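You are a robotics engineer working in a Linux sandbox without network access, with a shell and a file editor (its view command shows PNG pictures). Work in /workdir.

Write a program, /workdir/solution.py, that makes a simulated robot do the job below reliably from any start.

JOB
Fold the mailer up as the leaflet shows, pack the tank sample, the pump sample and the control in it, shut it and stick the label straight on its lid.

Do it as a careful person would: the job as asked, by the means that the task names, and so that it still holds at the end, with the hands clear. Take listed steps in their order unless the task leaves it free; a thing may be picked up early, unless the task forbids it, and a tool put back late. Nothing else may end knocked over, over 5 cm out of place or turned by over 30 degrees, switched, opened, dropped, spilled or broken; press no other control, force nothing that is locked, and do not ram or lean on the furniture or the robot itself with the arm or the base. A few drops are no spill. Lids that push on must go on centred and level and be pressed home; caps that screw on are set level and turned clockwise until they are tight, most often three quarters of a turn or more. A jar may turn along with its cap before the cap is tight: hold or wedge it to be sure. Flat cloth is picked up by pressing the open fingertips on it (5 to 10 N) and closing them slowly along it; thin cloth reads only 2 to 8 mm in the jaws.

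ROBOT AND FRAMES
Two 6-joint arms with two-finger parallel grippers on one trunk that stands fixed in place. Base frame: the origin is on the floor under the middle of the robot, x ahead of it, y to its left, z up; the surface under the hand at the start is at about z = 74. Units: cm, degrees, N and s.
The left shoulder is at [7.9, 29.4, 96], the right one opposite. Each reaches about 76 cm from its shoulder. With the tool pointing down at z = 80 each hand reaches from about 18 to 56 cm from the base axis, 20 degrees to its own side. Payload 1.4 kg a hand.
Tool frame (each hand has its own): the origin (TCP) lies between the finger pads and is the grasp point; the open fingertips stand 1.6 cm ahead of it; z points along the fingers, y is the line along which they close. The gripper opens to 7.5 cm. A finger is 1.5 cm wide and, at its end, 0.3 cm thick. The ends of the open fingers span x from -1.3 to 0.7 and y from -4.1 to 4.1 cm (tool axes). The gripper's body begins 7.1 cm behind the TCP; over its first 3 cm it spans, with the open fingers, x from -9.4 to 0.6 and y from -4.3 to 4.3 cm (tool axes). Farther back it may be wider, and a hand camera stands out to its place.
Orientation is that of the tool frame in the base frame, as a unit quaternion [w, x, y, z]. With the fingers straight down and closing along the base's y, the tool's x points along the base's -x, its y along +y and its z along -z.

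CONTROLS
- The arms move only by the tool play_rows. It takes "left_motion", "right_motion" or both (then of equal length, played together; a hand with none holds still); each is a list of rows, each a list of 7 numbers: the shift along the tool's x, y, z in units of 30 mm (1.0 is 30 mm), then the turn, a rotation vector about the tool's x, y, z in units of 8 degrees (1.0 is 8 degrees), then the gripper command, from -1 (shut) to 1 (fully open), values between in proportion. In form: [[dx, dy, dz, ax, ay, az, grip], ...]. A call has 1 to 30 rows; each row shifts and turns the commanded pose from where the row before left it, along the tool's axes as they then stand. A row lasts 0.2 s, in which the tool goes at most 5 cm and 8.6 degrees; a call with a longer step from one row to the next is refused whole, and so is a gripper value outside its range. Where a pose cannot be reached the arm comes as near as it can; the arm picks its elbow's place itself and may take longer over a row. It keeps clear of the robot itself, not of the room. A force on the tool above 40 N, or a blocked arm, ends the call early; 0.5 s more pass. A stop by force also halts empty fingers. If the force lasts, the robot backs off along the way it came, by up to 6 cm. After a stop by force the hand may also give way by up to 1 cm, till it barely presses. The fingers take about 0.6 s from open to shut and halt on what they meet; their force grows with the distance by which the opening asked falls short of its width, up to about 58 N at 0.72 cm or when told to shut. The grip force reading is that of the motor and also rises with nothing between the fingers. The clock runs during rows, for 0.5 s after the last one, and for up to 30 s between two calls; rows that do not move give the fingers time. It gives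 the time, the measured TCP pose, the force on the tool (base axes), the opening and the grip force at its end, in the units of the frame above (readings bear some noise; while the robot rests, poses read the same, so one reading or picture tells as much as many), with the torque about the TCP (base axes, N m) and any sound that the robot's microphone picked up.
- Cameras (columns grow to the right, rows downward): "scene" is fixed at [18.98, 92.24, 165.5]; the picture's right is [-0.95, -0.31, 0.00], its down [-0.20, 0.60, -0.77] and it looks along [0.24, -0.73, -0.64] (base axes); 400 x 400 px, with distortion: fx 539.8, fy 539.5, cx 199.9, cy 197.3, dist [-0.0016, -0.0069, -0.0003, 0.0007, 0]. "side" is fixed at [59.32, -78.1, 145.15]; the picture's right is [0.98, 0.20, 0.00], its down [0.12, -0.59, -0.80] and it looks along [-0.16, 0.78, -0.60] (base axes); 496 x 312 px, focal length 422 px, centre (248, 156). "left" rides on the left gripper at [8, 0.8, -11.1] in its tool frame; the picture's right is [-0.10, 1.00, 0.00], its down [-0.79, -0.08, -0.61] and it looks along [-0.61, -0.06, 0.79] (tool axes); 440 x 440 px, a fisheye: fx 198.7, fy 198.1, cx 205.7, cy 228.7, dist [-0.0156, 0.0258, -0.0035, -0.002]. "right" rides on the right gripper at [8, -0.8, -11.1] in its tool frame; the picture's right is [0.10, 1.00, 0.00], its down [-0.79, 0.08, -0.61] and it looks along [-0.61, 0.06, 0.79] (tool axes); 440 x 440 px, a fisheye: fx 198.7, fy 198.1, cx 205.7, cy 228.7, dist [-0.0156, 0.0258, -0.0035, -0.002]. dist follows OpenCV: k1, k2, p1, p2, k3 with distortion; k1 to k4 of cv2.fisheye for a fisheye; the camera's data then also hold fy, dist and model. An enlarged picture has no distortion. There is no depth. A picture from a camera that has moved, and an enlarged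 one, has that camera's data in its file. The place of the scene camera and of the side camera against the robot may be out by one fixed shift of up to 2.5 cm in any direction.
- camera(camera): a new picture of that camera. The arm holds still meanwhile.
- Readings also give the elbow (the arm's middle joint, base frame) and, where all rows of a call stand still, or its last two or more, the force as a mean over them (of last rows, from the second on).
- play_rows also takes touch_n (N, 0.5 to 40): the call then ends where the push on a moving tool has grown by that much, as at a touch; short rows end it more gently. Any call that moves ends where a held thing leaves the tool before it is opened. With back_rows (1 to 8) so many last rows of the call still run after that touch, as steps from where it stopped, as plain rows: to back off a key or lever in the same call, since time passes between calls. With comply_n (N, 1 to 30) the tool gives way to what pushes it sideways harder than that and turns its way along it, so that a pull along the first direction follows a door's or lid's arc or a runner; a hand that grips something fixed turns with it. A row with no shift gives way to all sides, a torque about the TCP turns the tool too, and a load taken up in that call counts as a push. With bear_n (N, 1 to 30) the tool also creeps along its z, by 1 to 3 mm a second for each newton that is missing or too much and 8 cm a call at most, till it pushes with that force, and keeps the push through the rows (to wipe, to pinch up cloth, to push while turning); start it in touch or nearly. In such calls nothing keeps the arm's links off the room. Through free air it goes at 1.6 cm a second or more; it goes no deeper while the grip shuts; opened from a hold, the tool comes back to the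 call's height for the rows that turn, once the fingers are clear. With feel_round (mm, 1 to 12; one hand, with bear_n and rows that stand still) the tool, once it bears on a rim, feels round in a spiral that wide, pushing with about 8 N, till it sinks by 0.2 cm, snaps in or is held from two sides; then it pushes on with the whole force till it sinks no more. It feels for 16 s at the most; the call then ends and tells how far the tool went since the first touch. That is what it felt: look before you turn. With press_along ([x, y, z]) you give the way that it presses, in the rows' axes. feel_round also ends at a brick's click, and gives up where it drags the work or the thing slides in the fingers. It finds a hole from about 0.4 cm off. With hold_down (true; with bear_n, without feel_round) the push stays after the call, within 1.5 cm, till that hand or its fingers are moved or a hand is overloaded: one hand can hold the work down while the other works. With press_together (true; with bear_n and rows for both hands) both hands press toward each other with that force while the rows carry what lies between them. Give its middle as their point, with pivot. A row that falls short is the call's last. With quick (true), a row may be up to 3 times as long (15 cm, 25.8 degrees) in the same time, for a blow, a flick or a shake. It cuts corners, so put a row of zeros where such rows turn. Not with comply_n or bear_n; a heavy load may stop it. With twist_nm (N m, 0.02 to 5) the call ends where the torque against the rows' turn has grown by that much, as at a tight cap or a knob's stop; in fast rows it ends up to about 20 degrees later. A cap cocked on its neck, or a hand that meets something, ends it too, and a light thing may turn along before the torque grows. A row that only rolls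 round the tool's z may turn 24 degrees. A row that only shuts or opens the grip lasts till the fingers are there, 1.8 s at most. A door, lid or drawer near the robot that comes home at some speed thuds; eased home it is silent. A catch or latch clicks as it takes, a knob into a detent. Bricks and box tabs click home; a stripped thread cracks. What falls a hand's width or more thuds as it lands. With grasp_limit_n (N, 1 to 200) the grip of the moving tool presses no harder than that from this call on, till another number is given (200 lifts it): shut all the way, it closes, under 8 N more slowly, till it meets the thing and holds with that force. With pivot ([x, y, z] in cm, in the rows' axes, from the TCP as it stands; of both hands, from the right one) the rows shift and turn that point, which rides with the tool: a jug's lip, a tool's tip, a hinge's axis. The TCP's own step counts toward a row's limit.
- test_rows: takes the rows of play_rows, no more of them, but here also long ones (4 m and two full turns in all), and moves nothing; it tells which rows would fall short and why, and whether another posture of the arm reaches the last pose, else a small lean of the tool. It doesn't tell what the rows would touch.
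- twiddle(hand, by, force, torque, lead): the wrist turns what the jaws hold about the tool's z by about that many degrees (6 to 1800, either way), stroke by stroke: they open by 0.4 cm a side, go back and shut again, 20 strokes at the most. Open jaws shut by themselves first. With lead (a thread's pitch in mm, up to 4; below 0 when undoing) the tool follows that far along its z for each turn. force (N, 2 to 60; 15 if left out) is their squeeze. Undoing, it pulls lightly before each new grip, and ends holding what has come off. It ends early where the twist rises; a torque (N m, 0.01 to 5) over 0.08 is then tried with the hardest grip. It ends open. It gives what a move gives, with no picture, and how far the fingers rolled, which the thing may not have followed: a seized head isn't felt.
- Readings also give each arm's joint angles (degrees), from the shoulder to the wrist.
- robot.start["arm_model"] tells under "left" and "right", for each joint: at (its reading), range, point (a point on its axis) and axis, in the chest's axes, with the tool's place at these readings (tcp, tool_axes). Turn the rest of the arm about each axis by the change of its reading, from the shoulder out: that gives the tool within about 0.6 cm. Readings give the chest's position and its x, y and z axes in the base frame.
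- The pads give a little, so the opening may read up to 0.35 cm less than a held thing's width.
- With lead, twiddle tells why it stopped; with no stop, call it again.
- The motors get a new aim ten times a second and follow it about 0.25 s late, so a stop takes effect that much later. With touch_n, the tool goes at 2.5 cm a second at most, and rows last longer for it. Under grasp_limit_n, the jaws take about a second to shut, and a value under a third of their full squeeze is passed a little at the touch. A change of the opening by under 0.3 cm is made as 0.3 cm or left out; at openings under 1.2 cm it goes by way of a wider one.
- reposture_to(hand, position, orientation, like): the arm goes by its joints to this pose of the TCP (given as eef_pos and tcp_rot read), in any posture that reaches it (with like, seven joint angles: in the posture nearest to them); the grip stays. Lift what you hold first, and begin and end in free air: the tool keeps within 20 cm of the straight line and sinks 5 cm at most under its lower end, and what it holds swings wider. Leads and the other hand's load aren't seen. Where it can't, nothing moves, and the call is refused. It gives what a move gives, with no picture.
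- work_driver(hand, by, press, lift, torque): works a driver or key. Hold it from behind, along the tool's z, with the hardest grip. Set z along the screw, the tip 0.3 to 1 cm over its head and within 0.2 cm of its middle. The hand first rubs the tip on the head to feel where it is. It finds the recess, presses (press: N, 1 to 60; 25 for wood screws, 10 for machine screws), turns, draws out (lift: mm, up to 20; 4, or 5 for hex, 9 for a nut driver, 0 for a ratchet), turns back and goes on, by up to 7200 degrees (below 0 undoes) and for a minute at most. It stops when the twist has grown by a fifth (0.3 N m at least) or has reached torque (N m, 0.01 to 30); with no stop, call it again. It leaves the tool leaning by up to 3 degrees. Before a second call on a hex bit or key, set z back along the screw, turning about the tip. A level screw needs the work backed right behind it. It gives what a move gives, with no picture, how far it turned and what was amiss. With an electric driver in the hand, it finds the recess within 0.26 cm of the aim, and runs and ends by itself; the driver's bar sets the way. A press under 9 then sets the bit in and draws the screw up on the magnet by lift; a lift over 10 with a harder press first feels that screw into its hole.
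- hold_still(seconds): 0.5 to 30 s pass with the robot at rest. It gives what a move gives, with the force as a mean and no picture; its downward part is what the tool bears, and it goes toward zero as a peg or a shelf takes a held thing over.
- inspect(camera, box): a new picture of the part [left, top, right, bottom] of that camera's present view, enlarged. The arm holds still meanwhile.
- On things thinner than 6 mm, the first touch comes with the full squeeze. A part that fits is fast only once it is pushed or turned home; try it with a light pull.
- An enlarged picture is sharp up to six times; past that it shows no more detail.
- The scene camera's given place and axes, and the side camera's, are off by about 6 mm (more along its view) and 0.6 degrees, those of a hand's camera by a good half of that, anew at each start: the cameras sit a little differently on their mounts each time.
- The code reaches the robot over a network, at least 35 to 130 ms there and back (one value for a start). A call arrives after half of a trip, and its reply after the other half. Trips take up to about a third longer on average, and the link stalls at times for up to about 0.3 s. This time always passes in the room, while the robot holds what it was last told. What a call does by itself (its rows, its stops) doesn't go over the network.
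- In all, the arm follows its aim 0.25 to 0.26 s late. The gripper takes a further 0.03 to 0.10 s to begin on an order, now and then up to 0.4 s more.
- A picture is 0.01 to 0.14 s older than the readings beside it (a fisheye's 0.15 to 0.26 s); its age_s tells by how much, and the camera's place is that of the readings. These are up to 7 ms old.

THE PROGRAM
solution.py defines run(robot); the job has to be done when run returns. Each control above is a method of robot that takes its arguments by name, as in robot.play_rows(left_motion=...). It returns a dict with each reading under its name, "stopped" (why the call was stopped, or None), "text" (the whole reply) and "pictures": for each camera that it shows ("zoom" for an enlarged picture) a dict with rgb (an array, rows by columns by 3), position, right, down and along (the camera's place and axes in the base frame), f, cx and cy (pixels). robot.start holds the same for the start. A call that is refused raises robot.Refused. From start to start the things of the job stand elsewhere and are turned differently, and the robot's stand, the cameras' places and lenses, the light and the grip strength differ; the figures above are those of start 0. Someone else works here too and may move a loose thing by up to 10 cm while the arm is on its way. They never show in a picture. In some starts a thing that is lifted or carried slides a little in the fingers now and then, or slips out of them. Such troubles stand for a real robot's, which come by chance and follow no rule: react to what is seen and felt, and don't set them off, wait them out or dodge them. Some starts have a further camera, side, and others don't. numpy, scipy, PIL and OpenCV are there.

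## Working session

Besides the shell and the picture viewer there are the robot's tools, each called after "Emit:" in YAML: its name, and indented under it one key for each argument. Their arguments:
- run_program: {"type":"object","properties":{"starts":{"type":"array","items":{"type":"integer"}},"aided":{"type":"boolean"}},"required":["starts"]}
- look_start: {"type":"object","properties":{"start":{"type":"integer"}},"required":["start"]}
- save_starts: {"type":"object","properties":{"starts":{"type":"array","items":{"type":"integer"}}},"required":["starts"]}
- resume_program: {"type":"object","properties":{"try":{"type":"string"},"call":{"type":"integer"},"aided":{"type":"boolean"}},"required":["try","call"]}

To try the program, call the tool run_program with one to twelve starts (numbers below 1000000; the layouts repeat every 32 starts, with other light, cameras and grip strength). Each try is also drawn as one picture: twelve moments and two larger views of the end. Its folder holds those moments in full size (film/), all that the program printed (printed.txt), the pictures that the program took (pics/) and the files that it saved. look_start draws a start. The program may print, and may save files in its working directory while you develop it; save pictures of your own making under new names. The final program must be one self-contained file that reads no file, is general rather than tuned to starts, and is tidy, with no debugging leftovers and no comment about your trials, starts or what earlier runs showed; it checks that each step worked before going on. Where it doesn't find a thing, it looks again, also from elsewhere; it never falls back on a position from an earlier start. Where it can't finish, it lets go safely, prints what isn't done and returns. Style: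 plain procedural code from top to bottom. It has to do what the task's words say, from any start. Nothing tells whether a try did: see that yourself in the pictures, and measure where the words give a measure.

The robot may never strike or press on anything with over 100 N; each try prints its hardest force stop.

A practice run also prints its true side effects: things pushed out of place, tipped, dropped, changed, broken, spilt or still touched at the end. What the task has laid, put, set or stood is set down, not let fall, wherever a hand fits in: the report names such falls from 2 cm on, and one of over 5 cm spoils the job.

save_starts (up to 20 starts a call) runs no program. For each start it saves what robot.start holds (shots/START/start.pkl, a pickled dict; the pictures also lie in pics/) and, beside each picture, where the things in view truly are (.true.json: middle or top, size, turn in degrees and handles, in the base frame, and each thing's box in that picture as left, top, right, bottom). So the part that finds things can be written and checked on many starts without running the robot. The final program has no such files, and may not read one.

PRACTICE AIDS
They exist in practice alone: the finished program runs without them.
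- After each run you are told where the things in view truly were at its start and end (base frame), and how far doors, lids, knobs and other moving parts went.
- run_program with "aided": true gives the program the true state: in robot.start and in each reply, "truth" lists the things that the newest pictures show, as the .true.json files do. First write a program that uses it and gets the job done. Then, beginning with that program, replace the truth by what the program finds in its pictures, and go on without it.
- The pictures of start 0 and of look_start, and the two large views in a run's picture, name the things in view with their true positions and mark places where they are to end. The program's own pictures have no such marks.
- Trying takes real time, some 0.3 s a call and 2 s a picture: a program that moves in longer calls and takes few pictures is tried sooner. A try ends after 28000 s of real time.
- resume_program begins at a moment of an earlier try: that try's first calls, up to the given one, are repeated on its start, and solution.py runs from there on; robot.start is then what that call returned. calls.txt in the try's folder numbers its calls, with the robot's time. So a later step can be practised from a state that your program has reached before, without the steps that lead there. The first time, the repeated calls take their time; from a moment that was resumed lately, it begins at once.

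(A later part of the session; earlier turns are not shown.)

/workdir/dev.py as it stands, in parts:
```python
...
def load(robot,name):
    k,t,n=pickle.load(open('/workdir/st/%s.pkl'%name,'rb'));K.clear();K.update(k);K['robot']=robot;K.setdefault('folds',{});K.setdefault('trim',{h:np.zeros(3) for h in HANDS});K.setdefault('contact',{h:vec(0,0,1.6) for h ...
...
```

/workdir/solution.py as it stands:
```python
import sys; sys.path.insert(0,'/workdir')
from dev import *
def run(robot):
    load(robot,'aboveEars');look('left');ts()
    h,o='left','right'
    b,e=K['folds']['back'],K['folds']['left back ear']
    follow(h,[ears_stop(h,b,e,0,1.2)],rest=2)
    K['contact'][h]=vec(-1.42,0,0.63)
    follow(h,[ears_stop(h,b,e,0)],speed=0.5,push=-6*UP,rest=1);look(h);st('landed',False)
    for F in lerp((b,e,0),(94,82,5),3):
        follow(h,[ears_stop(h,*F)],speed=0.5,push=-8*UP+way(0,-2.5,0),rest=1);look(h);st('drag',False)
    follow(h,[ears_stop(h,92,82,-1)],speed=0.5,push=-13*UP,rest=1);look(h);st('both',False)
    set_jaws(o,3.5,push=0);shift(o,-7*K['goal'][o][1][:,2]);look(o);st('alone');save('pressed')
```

```bash
cd /workdir; ls v shots st runs | head -150; cat src/b_cam.py src/c_survey.py
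```

```text
runs:
003_start4
004_start0
005_start0
006_start0
007_start0
008_start0
009_start0
010_start4
011_start5
011_start7
012_start0
013_start0
013_start29
014_start29
015_start29
016_start29
017_start29
018_start29
019_start29
020_start29
021_start29
022_start29
023_start29
024_start29
025_start2
025_start6
026_start29
027_start29
028_start29
029_start29
030_start29
031_start29
032_start29
033_start29
034_start29
035_start29
036_start29
037_start29
038_start29
039_start29
040_start29
041_start29
042_start29
043_start29
044_start29
045_start29
046_start29
047_start29

shots:
0
1
10
11
12
13
14
15
16
17
18
19
2
20
21
22
23
24
25
26
27
28
29
3
30
31
4
5
6
7
8
9

st:
aboveEars.pkl
backheld.pkl
cal389.pkl
cal396.pkl
clamped.pkl
coll.pkl
earsR.pkl
edge.pkl
frontflat.pkl
heldL.pkl
lifted.pkl
poke.pkl
preclick.pkl
pressed.pkl
pried.pkl
raisedR.pkl
walls.pkl

v:
a.png
b.png
cal2.pkl
flat.npy


# ---------------------------------------------------------------- cameras

def view_of(picture):
    """A picture with its camera as a place and a matrix of the axes right, down and along."""
    u, _, v = np.linalg.svd(np.column_stack([picture['right'], picture['down'], picture['along']]))
    return dict(rgb=picture['rgb'], p=np.array(picture['position'], float), R=u @ v,
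                f=vec(picture['f'], picture.get('fy', picture['f'])), c=vec(picture['cx'], picture['cy']) - 0.5,
                fisheye=picture['dist'] if picture.get('model') == 'fisheye' else None)


def project(view, points):
    X = (np.atleast_2d(points) - view['p']) @ view['R']
    if view['fisheye'] is None:
        return X[:, :2] / np.maximum(X[:, 2:], 1e-3) * view['f'] + view['c']
    k = view['fisheye']
    r = np.hypot(X[:, 0], X[:, 1]) + 1e-9
    t = np.minimum(np.arctan2(r, X[:, 2]), 1.45)
    s = t * t
    return X[:, :2] * (t * (1 + s * (k[0] + s * (k[1] + s * (k[2] + s * k[3])))) / r)[:, None] * view['f'] + view['c']


def rays(view, pixels):
    m = (np.atleast_2d(pixels) - view['c']) / view['f']
    r = np.linalg.norm(m, axis=1) + 1e-9
    t = np.arctan(r)
    if view['fisheye'] is not None:
        k, t = view['fisheye'], r
        for _ in range(5):
            s = np.minimum(t * t, 2.1)
            t = r / (1 + s * (k[0] + s * (k[1] + s * (k[2] + s * k[3]))))
    return np.column_stack([m * (np.sin(t) / r)[:, None], np.cos(t)]) @ view['R'].T


def on_level(view, pixels, z):
    d = rays(view, pixels)
    return view['p'] + d * ((z - view['p'][2]) / np.minimum(d[:, 2], -1e-3))[:, None]


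def in_picture(view, pixels):
    h, w = view['rgb'].shape[:2]
    inside = (pixels[:, 0] > 3) & (pixels[:, 0] < w - 4) & (pixels[:, 1] > 3) & (pixels[:, 1] < h - 4)
    if view['fisheye'] is not None:
        inside &= np.linalg.norm((pixels - view['c']) / view['f'], axis=1) < 1.07
    return inside


def nudged(view, x):
    """The view with its camera shifted by x[:3] and turned by x[3:]."""
    return dict(view, p=view['p'] + x[:3], R=turn(x[3:]) @ view['R'])


def hand_view(hand, picture):
    """A hand camera's picture with the readings and the camera's given place in the tool frame."""
    view = view_of(picture)
    p, R, q = reading(hand)
    view.update(hand=hand, reading=(p, R, q), width=width(hand), mount=(R.T @ (view['p'] - p), R.T @ view['R']))
    return placed(view)


def placed(view, error=None):
    """A hand camera's view, put where the calibration says that the camera is."""
    e = K['error'][view['hand']] if error is None else error
    p, R = true_pose(view['hand'], *view['reading'], e)
    return dict(view, p=p + R @ (view['mount'][0] + e[18:21]), R=R @ turn(e[21:24]) @ view['mount'][1], tool=(p, R))


def look(camera):
    picture = call('camera', camera=camera)['pictures'][camera]
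    if camera in HANDS:
        return hand_view(camera, picture)
    return nudged(view_of(picture), K['fixed'].get(camera, np.zeros(6)))


def blueness(rgb):
    f = rgb.astype(np.float32)
    return cv2.GaussianBlur(f[..., 2] - f[..., 0], (0, 0), 0.6)


def sample(image, pixels):
    return map_coordinates(image, [pixels[..., 1], pixels[..., 0]], order=1, mode='nearest')


def find_steps(image, pixels, normals, reach):
    """The strongest fall of the image along each normal: its place, its height and the value before it."""
    s = np.arange(-reach - 3, reach + 3.01, 0.5)
    profile = sample(image, pixels[:, None] + s[None, :, None] * normals[:, None])
    fall, s = (profile[:, :-4] - profile[:, 4:])[:, 4:-4], s[6:-6]
    k = np.clip(np.argmax(fall * (1 - 0.3 * (s / reach) ** 2), 1), 1, len(s) - 2)
    i = np.arange(len(pixels))
    a, b, c = fall[i, k - 1], fall[i, k], fall[i, k + 1]
    offset = s[k] + 0.25 * np.clip((a - c) / np.minimum(a - 2 * b + c, -1e-3), -1, 1)
    return pixels + offset[:, None] * normals, b, profile[i, k + 1]


def picture_normals(view, points, tangents, outward):
    """Pixels of edge points and the edges' normals in the picture, toward the side of `outward`."""
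    u = project(view, points)
    t = project(view, points + 0.05 * tangents) - u
    n = np.column_stack([t[:, 1], -t[:, 0]]) / (np.linalg.norm(t, axis=1)[:, None] + 1e-9)
    return u, n * np.where(((project(view, points + 0.05 * outward) - u) * n).sum(1) < 0, -1, 1)[:, None]


# ---------------------------------------------------------------- the flat blank and calibration

# Half of the blank's outline, in runs, in the mailer's frame: x across, y toward the lid.
OUTLINE = [[(1.0, -10.87), (8.53, -10.87)],
           [(8.53, -10.7), (10.67, -10.53), (13.2, -9.07), (13.2, -5.78)],
           [(13.4, -5.25), (14.69, -5.25)], [(14.69, -4.85), (20.88, -4.53), (20.88, -1.0)],
           [(20.88, 1.0), (20.88, 4.53), (14.69, 4.85)], [(14.69, 5.25), (13.4, 5.25)],
           [(13.2, 5.78), (13.2, 9.07), (10.67, 10.53), (9.2, 10.65)],
           [(8.9, 11.45), (9.95, 12.1), (11.0, 13.1), (11.9, 14.25), (12.6, 15.35), (12.6, 18.41), (7.77, 20.2)],
           [(7.27, 20.9), (7.27, 23.7), (7.1, 24.55), (6.62, 25.28), (5.9, 25.76), (5.07, 25.93), (0.0, 25.93)]]
CARD = 0.3


def blank_edges():
    points, normals = [], []
    for run_ in OUTLINE:
        for a, b in zip(np.array(run_[:-1]), np.array(run_[1:])):
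            length = np.linalg.norm(b - a)
            d, count = (b - a) / length, max(1, int((length - 0.4) / 0.5))
            for f in (np.arange(count) + 0.5) / count:
                p = a + d * (0.2 + f * (length - 0.4))
                points += [(s * p[0], p[1], CARD) for s in (1, -1)]
                normals += [(s * d[1], -d[0], 0) for s in (1, -1)]
    return np.array(points), np.array(normals)


def frame_of(pose):
    """Origin and axes of something that lies on the table at (x, y, degrees)."""
    return vec(pose[0], pose[1], TABLE), spin(UP, pose[2])


def fit_camera_to_blank(view, pose, reaches):
    """Move the camera till the blank's outline fits: the view, the fit's weight matrix and the edge points used."""
    origin, axes = frame_of(pose)
    points, normals = blank_edges()
    points, normals = origin + points @ axes.T, normals @ axes.T
    blue, bright = blueness(view['rgb']), view['rgb'].max(2).astype(np.float32)
    x = np.zeros(6)
    for reach in reaches:
        u, n = picture_normals(nudged(view, x), points, np.cross(normals, UP), normals)
        found, fall, before = find_steps(blue, u, n, reach)
        good = (fall > np.maximum(10, 0.3 * before)) & (before > 15) & in_picture(view, found)
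        good &= sample(bright, found + 3 * n) > 0.5 * sample(bright, found - 2.5 * n)
        fit = least_squares(lambda x: np.r_[((project(nudged(view, x), points[good]) - found[good]) * n[good]).sum(1),
                                            x[:3] / 4, x[3:] / 0.2], x, loss='cauchy', f_scale=max(0.4, reach / 5))
        x = fit.x
    count = int((np.abs(fit.fun[:-6]) < 0.7).sum())
    return nudged(view, x), fit.jac.T @ fit.jac / 0.6 ** 2, count if count > 0.8 * good.sum() else 0


# A finger's outline as its own camera sees it, from the pad's plane outward.
FINGER = np.array([[0.7, 2.6, -5.6], [0.62, 0.73, -1.25], [0.62, 0.2, 1.55], [0.62, 0, 1.6], [-0.55, 0, 1.6], [-2.9, 0, -1.2]])
FINGER_BIAS = vec(0, 0.07, 0.13)


def fingertip_shift(views):
    """By how much the camera's given place is off, judged at the open fingertips in several pictures."""
    points, tangents, outward = [], [], []
    for a, b, parts, side in ((0, 1, np.linspace(0.3, 0.9, 8), 1), (1, 2, np.linspace(0.15, 0.85, 8), 1),
                              (3, 4, np.linspace(0.35, 0.75, 3), -1), (4, 5, np.linspace(0.15, 0.9, 8), -1)):
        for f in parts:
            for s in (1, -1):
                points.append((FINGER[a] + (FINGER[b] - FINGER[a]) * f + vec(0, views[0]['width'] / 2, 0)) * (1, s, 1))
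                tangents.append(unit(FINGER[b] - FINGER[a]) * (1, s, 1))
                outward.append(vec(0, s * side, 0))
    points, tangents, outward = np.array(points), np.array(tangents), np.array(outward)
    view = dict(views[0], p=views[0]['mount'][0], R=views[0]['mount'][1])
    dark = -cv2.GaussianBlur(np.mean([v['rgb'].max(2) for v in views], 0).astype(np.float32), (0, 0), 0.6)
    x = np.zeros(6)
    for reach in (9, 6, 3, 2):
        u, n = picture_normals(nudged(view, x), points, tangents, outward)
        found, fall, _ = find_steps(dark, u, n, reach)
        good = fall > 10
        fit = least_squares(lambda x: np.r_[((project(nudged(view, x), points[good]) - found[good]) * n[good]).sum(1),
                                            x[:3] * 0.7, x[3:] * 50], x, loss='cauchy', f_scale=max(0.4, reach / 4))
        x = fit.x
    if (np.abs(fit.fun[:-6]) < 0.6).sum() < 0.6 * len(points):
        return None
    return x[:3] + cross(x[3:], vec(0, 0, 1.6) - view['p']) - FINGER_BIAS


def sight_blank(view, reaches):
    """Keep where a hand camera stands against the flat blank, for the calibration."""
    fitted, weight, count = fit_camera_to_blank(view, K['pose'], reaches)
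    if count < 70:
        return False
    origin, axes = frame_of(K['pose'])
    spread = np.linalg.inv(weight) + np.diag([0.08 ** 2] * 3 + [0.0025 ** 2] * 3)
    K['sights'].append(dict(view=dict(view, rgb=None), p=axes.T @ (fitted['p'] - origin), R=axes.T @ fitted['R'],
                            weight=np.linalg.cholesky(np.linalg.inv(spread)).T, lie=K['lie']))
    return True


def calibrate():
    """Fit both arms' errors and each lie of the blank to all sightings."""
    lies = sorted({s['lie'] for s in K['sights']})
    K['lies'][K['lie']] = K['pose']
    x = np.r_[np.concatenate([(K['error'][hand] - ERROR_MEAN) / ERROR_SPREAD for hand in HANDS]),
              np.concatenate([K['lies'][lie] for lie in lies])]

    def sight_misfit(x, sight):
        k, j = 24 * HANDS.index(sight['view']['hand']), 48 + 3 * lies.index(sight['lie'])
        view = placed(sight['view'], ERROR_MEAN + ERROR_SPREAD * x[k:k + 24])
        origin, axes = frame_of(x[j:j + 3])
        return sight['weight'] @ np.r_[origin + axes @ sight['p'] - view['p'], rotvec(axes @ sight['R'] @ view['R'].T)]

    for _ in range(3):
        rows, values = [np.eye(48, len(x))], [x[:48]]
        for k, hand in enumerate(HANDS):
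            if K['tips'].get(hand) is not None:
                lever = vec(0, 0, 1.6) - K['mount'][hand]
                row = np.zeros((3, len(x)))
                row[:, 24 * k + 18:24 * k + 24] = np.hstack([np.eye(3), np.cross(np.eye(3), lever).T]) * ERROR_SPREAD[18:]
                rows.append(row / 0.06)
                values.append((row @ x - K['tips'][hand]) / 0.06)
        for sight in K['sights']:
            k, j = 24 * HANDS.index(sight['view']['hand']), 48 + 3 * lies.index(sight['lie'])
            value, row = sight_misfit(x, sight), np.zeros((6, len(x)))
            for i in [*range(k, k + 24), *range(j, j + 3)]:
                row[:, i] = (sight_misfit(x + 1e-3 * np.eye(1, len(x), i)[0], sight) - value) / 1e-3
            sight['misfit'] = np.linalg.norm(value)
            trust = 1.0 if len(K['sights']) < 5 else min(1, (5 / max(sight['misfit'], 1e-6)) ** 0.5)
            rows.append(row * trust)
            values.append(value * trust)
        x = x - np.linalg.lstsq(np.vstack(rows), np.concatenate(values), rcond=None)[0]
    for k, hand in enumerate(HANDS):
        K['error'][hand] = ERROR_MEAN + ERROR_SPREAD * x[24 * k:24 * k + 24]
        K['goal'][hand] = true_pose(hand, *K['command'][hand])
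    for k, lie in enumerate(lies):
        K['lies'][lie] = x[48 + 3 * k:51 + 3 * k]
    K['pose'] = K['lies'][K['lie']]


# ---------------------------------------------------------------- finding the blank

def blue_score(rgb):
    """1 where a picture shows blue card, -1 where it shows something else, 0 where it is too dark to tell."""
    f = cv2.GaussianBlur(rgb.astype(np.float32), (0, 0), 0.8)
    tint = (f[..., 2] - f[..., 0]) / (f[..., 2] + f[..., 0] + 20)
    score = np.clip((tint - 0.13) / 0.06, -1, 1)
    return np.where((score < 0) & (f.max(2) < 55), 0, score).astype(np.float32)


def table_map(view, image, z=TABLE):
    """An image of a view laid onto a level plane: rows along x from 0, columns along y from -60, 0.5 cm apart."""
    x, y = np.mgrid[0:100:0.5, -60:70:0.5]
    points = np.column_stack([x.ravel(), y.ravel(), np.full(x.size, z)])
    u = project(view, points)
    seen = in_picture(view, u) & ((points - view['p']) @ view['R'][:, 2] > 0)
    return (sample(image, u) * seen).reshape(x.shape).astype(np.float32)


def search_blank(views, yaws):
    """The pose at which the blank's shape fits the blue in the views best, and the share of it that they show."""
    blue = np.clip(sum(table_map(view, blue_score(view['rgb'])) for view in views), -1, 1)
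    half = np.array([p for run_ in OUTLINE for p in run_])
    outline = np.vstack([half, half[::-1] * (-1, 1)])
    best = (-np.inf, None)
    for yaw in yaws:
        shape = np.zeros((121, 121), np.float32)
        cv2.fillPoly(shape, [np.int32(np.round((outline @ spin(UP, yaw)[:2, :2].T * 2 + 60)[:, ::-1]))], 1)
        scores = cv2.filter2D(blue, -1, 2 * shape - cv2.dilate(shape, np.ones((9, 9))), borderType=cv2.BORDER_CONSTANT)
        i, j = np.unravel_index(np.argmax(scores), scores.shape)
        if scores[i, j] / shape.sum() > best[0]:
            best = scores[i, j] / shape.sum(), vec(i / 2, j / 2 - 60, wrap(yaw))
    return best[1], best[0]


def aimed_at_blank(view):
    """The view moved over the table till the blank shows where it is taken to lie."""
    seen, _ = search_blank([view], K['pose'][2] + np.arange(-12, 13, 3))
    (a, A), (b, B) = frame_of(seen), frame_of(K['pose'])
    return dict(view, p=b + B @ A.T @ (view['p'] - a), R=B @ A.T @ view['R'])


def within_reach(hand, p, R, room=6):
    """The place nearest to p, toward the hand's shoulder, at which the tool can stand like this."""
    toward = unit(vec(14, 30 * SIDE[hand], p[2]) - p)
    return next((p + toward * d for d in range(0, 30, 2) if slack(hand, p + toward * d, R) > room), None)


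def parking(hand):
    return vec(26, 40 * SIDE[hand], 98), tool(-UP, (-1, 0.3 * SIDE[hand], 0)), OPEN


def survey(hand):
    """Look at the flat blank from several sides, to learn where the hand truly is."""
    side, views = SIDE[hand], []
    for ahead, inward, azimuth, height in ((0.1, 0.1, 170, 17), (0.7, 0.1, 180, 12), (0.5, 0.7, 130, 12), (0, 0.9, 90, 12),
                                           (0, 0.1, 95, 13), (0.3, 0.4, 215, 12)):
        R = tool((ahead, -side * inward, -1), (cos(azimuth), side * sin(azimuth), 0))
        origin, axes = frame_of(K['pose'])
        p = within_reach(hand, origin + 3 * axes[:, 1] + vec(-3, 3 * side, height), R)
        if p is None or not move(hand, p, R, OPEN, rest=1):
            continue
        views.append(look(hand))
        K['mount'][hand] = views[0]['mount'][0]
        if sight_blank(aimed_at_blank(views[-1]), (16, 10, 6, 3, 2)):
            calibrate()
    K['tips'][hand] = fingertip_shift(views)
    calibrate()
```

View /workdir/start0/pics/000_scene.png

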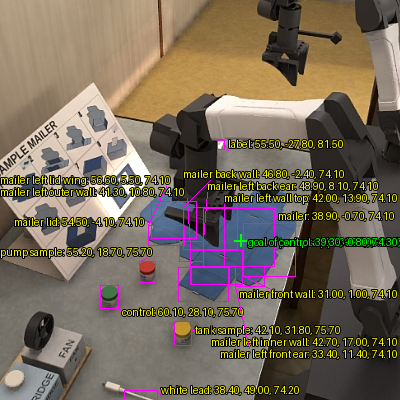

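```bash
cd /workdir; grep -n -E "(front|back)=1[3-9][0-9]" runs/*/printed.txt -A1 | cut -c1-230 | head -70
```

```text
runs/032_start29/printed.txt:12:   T#69 [42.7, -6.8, 74.1] -89.0 0 Rfrontear=-1 front=135 Lfrontear=-1
runs/032_start29/printed.txt-13-REST
--
runs/032_start29/printed.txt:18:   T#73 [42.7, -6.8, 74.1] -89.0 0 Rfrontear=-6 front=138 Lfrontear=-6
runs/032_start29/printed.txt-19-REST
--
runs/032_start29/printed.txt:24:   T#77 [42.8, -6.9, 74.1] -89.0 0 Rfrontear=-12 front=141 Lfrontear=-12
runs/032_start29/printed.txt-25-REST
--
runs/036_start29/printed.txt:9:   T#74 [37.4, -2.2, 82.4] -75.0 42 Rfrontear=-3 Rwalltop=1 ~Rinner=7 front=138 Rbackear=1 back=8 Llidwing=1
runs/036_start29/printed.txt-10-    p1 l lag=[ 0.2  0.7 -0.8]/1.0 w=0.23 push=[0. 0. 0.] r lag=[ 0.1 -0.1  0.3]/0.8 w=0.23 push=[0. 0. 0.]
runs/036_start29/printed.txt:11:   T#76 [37.3, -2.3, 82.3] -76.0 43 Rfrontear=-6 Rwalltop=1 ~Rinner=7 front=139 Rbackear=1 back=8 Llidwing=2
runs/036_start29/printed.txt-12-    p1b l lag=[ 0.1  0.5 -0.8]/0.6 w=0.23 push=[ 0. -2.  1.] r lag=[ 0.2 -0.1  0.2]/0.7 w=0.23 push=[ 0.  1. -2.]
runs/036_start29/printed.txt:13:   T#78 [37.3, -2.4, 82.2] -76.0 44 Rfrontear=-8 Rwalltop=1 ~Rinner=7 front=141 Rbackear=1 back=8 lid=-2 Llidwing=1
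runs/036_start29/printed.txt-14-    p1c l lag=[-0.1  0.2 -0.7]/0.6 w=0.23 push=[ 1. -4.  2.] r lag=[ 0.2 -0.1 -0. ]/0.7 w=0.23 push=[-0.  1. -3.]
runs/036_start29/printed.txt:15:   T#80 [34.5, -4.0, 79.7] -73.0 36 Router=2 Rfrontear=-2 Rwalltop=2 ~Rinner=7 front=130 Rbackear=1 back=14 lid=44 Llidwing=2
runs/036_start29/printed.txt-16-    p2 l lag=[ 2.3 -0.1  2.6]/7.1 w=0.23 push=[0. 0. 0.] r lag=[-2.1 -2.1 -1.6]/7.1 w=0.23 push=[0. 0. 0.]
--
runs/037_start29/printed.txt:1:   T#73 [37.6, -2.3, 82.3] -75.0 42 Router=2 Rfrontear=-4 Rwalltop=2 ~Rinner=7 front=138 Rbackear=1 back=9 lid=3 Llidwing=1
runs/037_start29/printed.txt-2-    to0 l lag=[0.1 0.5 -0.8]/1.3 w=0.23 push=[0 0 0 0 0 0] r lag=[0.3 -0.1 0.2]/1.0 w=0.20 push=[0 0 0 0 0 0]
runs/037_start29/printed.txt:3:   T#74 [37.6, -2.4, 82.3] -76.0 43 Router=2 Rfrontear=-6 Rwalltop=2 ~Rinner=7 front=139 Rbackear=1 back=9 lid=3 Llidwing=1
runs/037_start29/printed.txt-4-    pull l lag=[0 0.3 -0.4]/0.8 w=0.23 push=[-1.3 -2 2 0.5 -0.1 0.3] r lag=[0.3 -0.1 0.2]/0.7 w=0.23 push=[-0.7 1.9 -0.9 -0.4 -0.1 0.1]
--
runs/037_start29/printed.txt:6:   T#75 [37.1, -2.0, 82.5] -72.0 47 Router=6 Rfrontear=-10 Rwalltop=3 ~Rinner=7 front=141 Rbackear=1 back=16 lid=12 Llidwing=2
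runs/037_start29/printed.txt-7-    to1 l lag=[1.4 1.4 -0.8]/4.6 w=0.23 push=[-0.9 -3.1 2.7 0.4 -0.1 0.4] r lag=[0.3 0.3 0.1]/3.0 w=0.23 push=[-1.6 3.3 -1.9 -0.6 -0.2 0.1]
--
runs/038_start29/printed.txt:1:   T#73 [37.3, -2.4, 81.6] -76.0 45 Router=2 Rfrontear=-3 Rwalltop=2 ~Rinner=7 front=137 Rbackear=1 back=4 Llidwing=1
runs/038_start29/printed.txt-2-    to0 l lag=[0.2 0.5 -0.8]/0.9 w=0.23 push=[0 0 0 0 0 0] r lag=[0.3 -0.1 0.3]/1.2 w=0.20 push=[0 0 0 0 0 0]
runs/038_start29/printed.txt:3:   T#74 [37.3, -2.4, 81.7] -76.0 46 Router=3 Rfrontear=-5 Rwalltop=3 ~Rinner=7 front=138 Rbackear=1 back=4 lid=-2 Llidwing=2
runs/038_start29/printed.txt-4-    pull l lag=[0 0.4 -0.5]/0.9 w=0.23 push=[-1.4 -2.1 2.3 0.5 -0.1 0.3] r lag=[0.3 -0.1 0.2]/0.9 w=0.23 push=[0 1.9 -1.4 -0.4 0.1 0.1]
runs/038_start29/printed.txt:5:   T#75 [36.6, -2.6, 81.8] -74.0 52 Router=6 Rfrontear=-9 Rwalltop=4 ~Rinner=7 front=141 Rbackear=1 back=10 lid=-4 Llidwing=2
runs/038_start29/printed.txt-6-    to1 l lag=[0.5 0.5 -0.5]/2.0 w=0.23 push=[-0.5 -4 3.1 0.4 0 0.4] r lag=[0.1 -0.1 0]/0.7 w=0.23 push=[-0.6 3.3 -2.3 -0.7 0 0.2]
runs/038_start29/printed.txt:7:   T#77 [36.5, -2.8, 81.8] -75.0 53 Router=6 Rfrontear=-13 Rwalltop=4 ~Rinner=7 front=143 Rbackear=1 back=9 lid=-5 Llidwing=2
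runs/038_start29/printed.txt-8-    pull l lag=[0.2 0.2 -0.3]/1.4 w=0.23 push=[-0.8 -5.3 3.6 0.2 0.1 0.4] r lag=[0 -0.3 -0.1]/0.7 w=0.23 push=[-1.2 4.6 -2.3 -0.9 -0.1 -0.1]
runs/038_start29/printed.txt:9:   T#78 [35.9, -3.3, 81.1] -76.0 54 Router=8 Rfrontear=-13 Rwalltop=3 ~Rinner=7 front=142 Rbackear=1 back=8 Llidwing=2
runs/038_start29/printed.txt-10-    to2 l lag=[-0.2 -0.5 1]/1.4 w=0.23 push=[-0.4 -5.6 3.8 -0.1 0.2 0.3] r lag=[-0.4 -0.6 -0.6]/2.9 w=0.23 push=[-1.3 5.9 -2.7 -1 -0.1 -0.3]
runs/038_start29/printed.txt:11:   T#79 [35.9, -3.2, 81.1] -76.0 53 Router=8 Rfrontear=-10 Rwalltop=3 ~Rinner=7 front=141 Rbackear=1 back=8 lid=3 Llidwing=1
runs/038_start29/printed.txt-12-    pull l lag=[-0.1 -0.4 0.8]/1.6 w=0.23 push=[-0.4 -3.5 1.2 -0.3 -0.1 0.1] r lag=[-0.5 -0.6 -0.6]/2.7 w=0.20 push=[-1.2 4.5 -1.2 -0.4 -0.1 -0.2]
--
runs/039_start29/printed.txt:9:   T#74 [39.2, -1.4, 81.6] -76.0 44 Router=2 Rfrontear=-3 Rwalltop=2 ~Rinner=9 front=137 ~Rbackear=1 back=11 Lbackear=3 lid=-1 Llidwing=2
runs/039_start29/printed.txt-10-    p1 l lag=[0.3 0.6 -0.3]/1.4 w=0.23 push=[0 0 0 0 0 0] r lag=[0.1 -0.2 0.1]/0.7 w=0.23 push=[0 0 0 0 0 0]
--
runs/039_start29/printed.txt:23:   T#84 [43.5, -1.1, 74.4] -90.0 1 ~Rwalltop=1 ~Rinner=9 front=71 ~Rbackear=1 back=136 Lwalltop=2 Rlidwing=1 Llidwing=1
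runs/039_start29/printed.txt-24-    142 l lag=[-0.5 -0.2 0]/2.8 w=0.23 push=[0 0 -5 0 0 0] r lag=[0 -0.1 -0.1]/0.6 w=3.00 push=[0 0 0 0 0 0]
--
runs/041_start29/printed.txt:6:   T#69 [39.0, -4.4, 81.4] -76.0 44 Router=2 Rfrontear=-4 Rwalltop=2 ~Rinner=9 front=137 ~Rbackear=1 back=12 Lbackear=2 Llidwing=1
runs/041_start29/printed.txt-7-    p1 l lag=[0.2 0.5 -0.3]/1.7 w=0.23 push=[0 0 0 0 0 0] r lag=[0 -0.1 0.1]/0.4 w=0.23 push=[0 0 0 0 0 0]
--
runs/041_start29/printed.txt:10:   T#72 [43.9, -4.0, 74.6] -90.0 2 ~Rwalltop=2 ~Rinner=9 front=71 ~Rbackear=1 back=136 Lfrontear=-1 Lbackear=-1 Lwalltop=1 Rlidwing=1 Llidwing=2
runs/041_start29/printed.txt-11-    over l lag=[-0.4 -0.3 0.2]/2.5 w=0.26 push=[0 0 -5 0 0 0] r lag=[-0.2 0 -0.2]/0.5 w=3.00 push=[0 0 0 0 0 0]
```

```bash
cd /workdir; ls runs/003_start4 runs/003_start4/pics | head -40; ls pics | head; python3 -c "
import json
d=json.load(open('/workdir/shots/0/pics/000_scene.true.json'))
for t in (d if isinstance(d,list) else d.get('things',d)): print(json.dumps(t)[:420])
" | head -30
```

```text
runs/003_start4:
calls.txt
film
film.png
pics
printed.txt
solution.py

runs/003_start4/pics:
000_left.json
000_left.png
000_right.json
000_right.png
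000_scene.json
000_scene.png
000_side.json
000_side.png
001_zoom.json
001_zoom.png
002_zoom.json
002_zoom.png
003_zoom.json
003_zoom.png
004_zoom.json
004_zoom.png
005_zoom.json
005_zoom.png
006_zoom.json
006_zoom.png
007_zoom.json
007_zoom.png
{"name": "mailer", "centre": [38.9, -0.7, 74.1], "size": [17.6, 10.3, 0.3], "yaw": -102.0, "tilt": 0, "foot_top_z": [74.0, 74.3], "box": [203, 208, 274, 266]}
{"name": "tank sample", "centre": [42.1, 31.8, 75.7], "size": [3.6, 3.6, 3.4], "yaw": -121.0, "tilt": 0, "foot_top_z": [74.0, 77.4], "box": [174, 321, 191, 345]}
{"name": "mailer inside", "top": [39.3, -0.8, 74.3], "size": [13.2, 7.6], "yaw": -102.0}
{"name": "pump sample", "centre": [55.2, 18.7, 75.7], "size": [3.6, 3.6, 3.4], "yaw": -37.0, "tilt": 0, "foot_top_z": [74.0, 77.4], "box": [139, 261, 155, 282]}
{"name": "control", "centre": [60.1, 28.1, 75.7], "size": [3.6, 3.6, 3.4], "yaw": -14.0, "tilt": 0, "foot_top_z": [74.0, 77.4], "box": [100, 285, 118, 308]}
{"name": "label", "centre": [55.5, -27.8, 81.5], "size": [6.0, 8.0, 0.0], "yaw": -85.0, "tilt": 0, "foot_top_z": [81.5, 81.6], "box": [217, 140, 224, 149]}
{"name": "mailer left inner wall", "centre": [42.7, 17.0, 74.1], "handles": [[43.1, 19.0, 74.1]], "moves": "turns", "axis": [0.98, -0.21, 0.0], "pivot": [42.1, 14.2, 74.1], "now": -0.0, "shut_open": [90.0, 0.0], "box": [178, 267, 228, 301]}
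{"name": "mailer left wall top", "centre": [42.0, 13.9, 74.1], "moves": "turns", "axis": [0.98, -0.21, 0.0], "pivot": [41.9, 13.6, 74.1], "now": -0.0, "shut_open": [90.0, 0.0], "box": [191, 266, 229, 284]}
{"name": "mailer left front ear", "centre": [33.4, 11.4, 74.1], "handles": [[34.1, 13.0, 74.1]], "moves": "turns", "axis": [0.98, -0.21, 0.0], "pivot": [32.7, 9.3, 74.1], "now": -0.0, "shut_open": [90.0, 0.0], "box": [235, 266, 264, 286]}
{"name": "mailer left outer wall", "centre": [41.3, 10.8, 74.1], "moves": "turns", "axis": [0.98, -0.21, 0.0], "pivot": [40.7, 7.9, 74.1], "now": -0.0, "shut_open": [90.0, 0.0], "box": [190, 250, 242, 284]}
{"name": "mailer left back ear", "centre": [48.9, 8.1, 74.1], "handles": [[48.8, 9.9, 74.1]], "moves": "turns", "axis": [0.98, -0.21, 0.0], "pivot": [48.6, 5.9, 74.1], "now": 0.0, "shut_open": [90.0, 0.0], "box": [179, 241, 203, 261]}
{"name": "mailer front wall", "centre": [31.0, 1.0, 74.1], "moves": "turns", "axis": [0.21, 0.98, 0.0], "pivot": [33.8, 0.4, 74.1], "now": 0.0, "shut_open": [90.0, 0.0], "box": [243, 223, 295, 276]}
{"name": "mailer left lid wing", "centre": [56.6, 5.5, 74.1], "handles": [[58.0, 7.3, 74.1]], "moves": "turns", "axis": [0.98, -0.21, 0.0], "pivot": [55.9, 3.5, 74.1], "now": 0.0, "shut_open": [90.0, 0.0], "box": [148, 225, 184, 245]}
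{"name": "mailer back wall", "centre": [46.8, -2.4, 74.1], "moves": "turns", "axis": [-0.21, -0.98, 0.0], "pivot": [43.9, -1.8, 74.1], "now": -0.0, "shut_open": [90.0, 0.0], "box": [183, 207, 237, 249]}
{"name": "mailer lid", "centre": [54.5, -4.1, 74.1], "moves": "turns", "axis": [-0.21, -0.98, 0.0], "pivot": [49.6, -3.0, 74.1], "now": -0.0, "shut_open": [90.0, 0.0], "box": [151, 201, 196, 238]}
{"name": "white lead", "centre": [38.4, 49.0, 74.2], "corners": [[30.2, 50.8, 74.2], [30.2, 47.1, 74.2], [48.3, 46.8, 74.6], [48.3, 51.2, 74.6]], "top_z": 74.6, "box": [124, 390, 157, 401]}
```

```bash
cd /workdir; cat runs/032_start29/solution.py; cat runs/032_start29/printed.txt | cut -c1-200; cat runs/033_start29/solution.py | tail -25; cat runs/033_start29/printed.txt | cut -c1-200 | tail -30
```

```text
import sys; sys.path.insert(0,'/workdir')
from dev import *
def run(robot):
    load(robot,'pried')
    h='right';X=5
    R=leaning(h,25,0,(0,1,0));R=leaning(h,25,0,(0,-1,0))
    follow(h,[tip_at(place(X,-10,9),R)])
    hold_down('left',-5,3.5,leaning('left',30));sh('hold','left');ts()
    for top in (125,145,160,175):
        follow(h,[tip_at(place(X,-10,7),R),tip_at(place(X,-10,3.5),R),tip_at(place(X,-7,3.5),R)],speed=2)
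        for a,b in ((80,110),(120,top)):
            follow(h,[tip_at(on_panel('front',X,-9.4,-0.35,{'front':t}),R) for t in np.linspace(a,b,5)],speed=1,push=3*way(0,sin(b),cos(b)));sh('push',h);ts()
        follow(h,[tip_at(on_panel('front',X,-9.4,-0.35,{'front':t}),R) for t in np.linspace(top,85,5)]+[tip_at(place(X,-9,4),R)],push=0,speed=1.5);print('REST');ts()
    let_up('left');save('frontflat')
#62 hold l tip=[-5.46  3.48 -0.11] lag=[-0.42  0.01 -0.39]/1.9 F=[-2. -6. 20.] w=0.00/39N
   T#62 [42.6, -6.8, 74.1] -90.0 0 front=51
#64 push r tip=[ 4.96 -4.4   5.16] lag=[-0.02 -0.35  0.89]/1.2 F=[ 1. -5.  3.] w=0.00/36N
   T#64 [42.6, -6.8, 74.1] -90.0 0 front=108
#65 push r tip=[ 5.   -2.99  4.14] lag=[0.01 0.01 0.3 ]/0.3 F=[ 1. -4.  2.] w=0.00/36N
   T#65 [42.7, -6.8, 74.1] -90.0 0 front=127
REST
   T#66 [42.7, -6.8, 74.1] -90.0 0 front=58
#68 push r tip=[ 4.92 -3.98  4.46] lag=[-0.07  0.04  0.19]/0.4 F=[ 1. -5.  2.] w=0.00/36N
   T#68 [42.7, -6.8, 74.1] -90.0 0 front=118
#69 push r tip=[ 5.01 -3.12  2.99] lag=[ 0.   -1.19  0.12]/2.4 F=[ 1. -7.  4.] w=0.00/36N
   T#69 [42.7, -6.8, 74.1] -89.0 0 Rfrontear=-1 front=135 Lfrontear=-1
REST
   T#70 [42.7, -6.8, 74.1] -89.0 0 Rfrontear=-1 front=72 Lfrontear=-1
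#72 push r tip=[ 5.08 -4.11  4.2 ] lag=[ 0.07 -0.08 -0.06]/0.6 F=[ 1. -5.  0.] w=0.00/36N
   T#72 [42.7, -6.8, 74.1] -89.0 0 Rfrontear=-1 front=119 Lfrontear=-1
#73 push r tip=[ 4.77 -3.44  2.38] lag=[-0.22 -2.05  0.44]/4.5 F=[ 1. -9.  7.] w=0.00/36N
   T#73 [42.7, -6.8, 74.1] -89.0 0 Rfrontear=-6 front=138 Lfrontear=-6
REST
   T#74 [42.7, -6.8, 74.1] -89.0 0 front=74
#76 push r tip=[ 5.07 -3.96  4.25] lag=[ 0.05  0.05 -0.01]/0.7 F=[ 1. -6. -1.] w=0.00/35N
   T#76 [42.7, -6.8, 74.2] -89.0 0 front=120
#77 push r tip=[ 4.69 -3.61  1.93] lag=[-0.3  -2.51  1.04]/5.8 F=[ 2. -8. 10.] w=0.00/36N
   T#77 [42.8, -6.9, 74.1] -89.0 0 Rfrontear=-12 front=141 Lfrontear=-12
REST
   T#78 [42.8, -6.9, 74.1] -89.0 0 Rfrontear=-1 front=75 Lfrontear=-1
saved frontflat at call 80
import sys; sys.path.insert(0,'/workdir')
from dev import *
def run(robot):
    load(robot,'cal396');rng=np.random.default_rng(1);log=[]
    play({h:[(vec(33,24*SIDE[h],90),tool((0.1,-0.5*SIDE[h],-1),(-1,0,0)),1.0)] for h in HANDS})
    def rand(h,near):
        s=SIDE[h]
        while True:
            az=rng.uniform(60,300) if rng.random()<0.75 else rng.uniform(0,360)
            R=tool((rng.uniform(0,1.5) if near else rng.uniform(-0.3,0.6),-s*rng.uniform(-0.1,1.5),-1),(cos(az),s*sin(az),0))
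            p=vec(rng.uniform(20,36),s*rng.uniform(-2,22),rng.uniform(76,88)) if near else vec(rng.uniform(32,46),s*rng.uniform(0,12),rng.uniform(76,86))
            if slack(h,p,R)>5: return p,R,1.0
    def plate(P): return np.hypot(np.maximum(P[:,0]-15,0),np.maximum(np.abs(P[:,2]-88)-3,0))
    n=0
    while n<300:
        s=rand('right',True);P,_,_,_=arm_points('right',*s)
        if not 1.5<plate(P).min()<9: continue
        log.append((None,s,tryrows({'right':[s]})));n+=1
    n=0
    while n<500:
        a,b=rand('left',False),rand('right',False)
        d=np.linalg.norm(arm_points('left',*a)[0][:,None]-arm_points('right',*b)[0][None],axis=2).min()
        if not 2<d<13: continue
        log.append((a,b,tryrows({'left':[a],'right':[b]})));n+=1
    pickle.dump(log,open('/workdir/st/coll.pkl','wb'))
```

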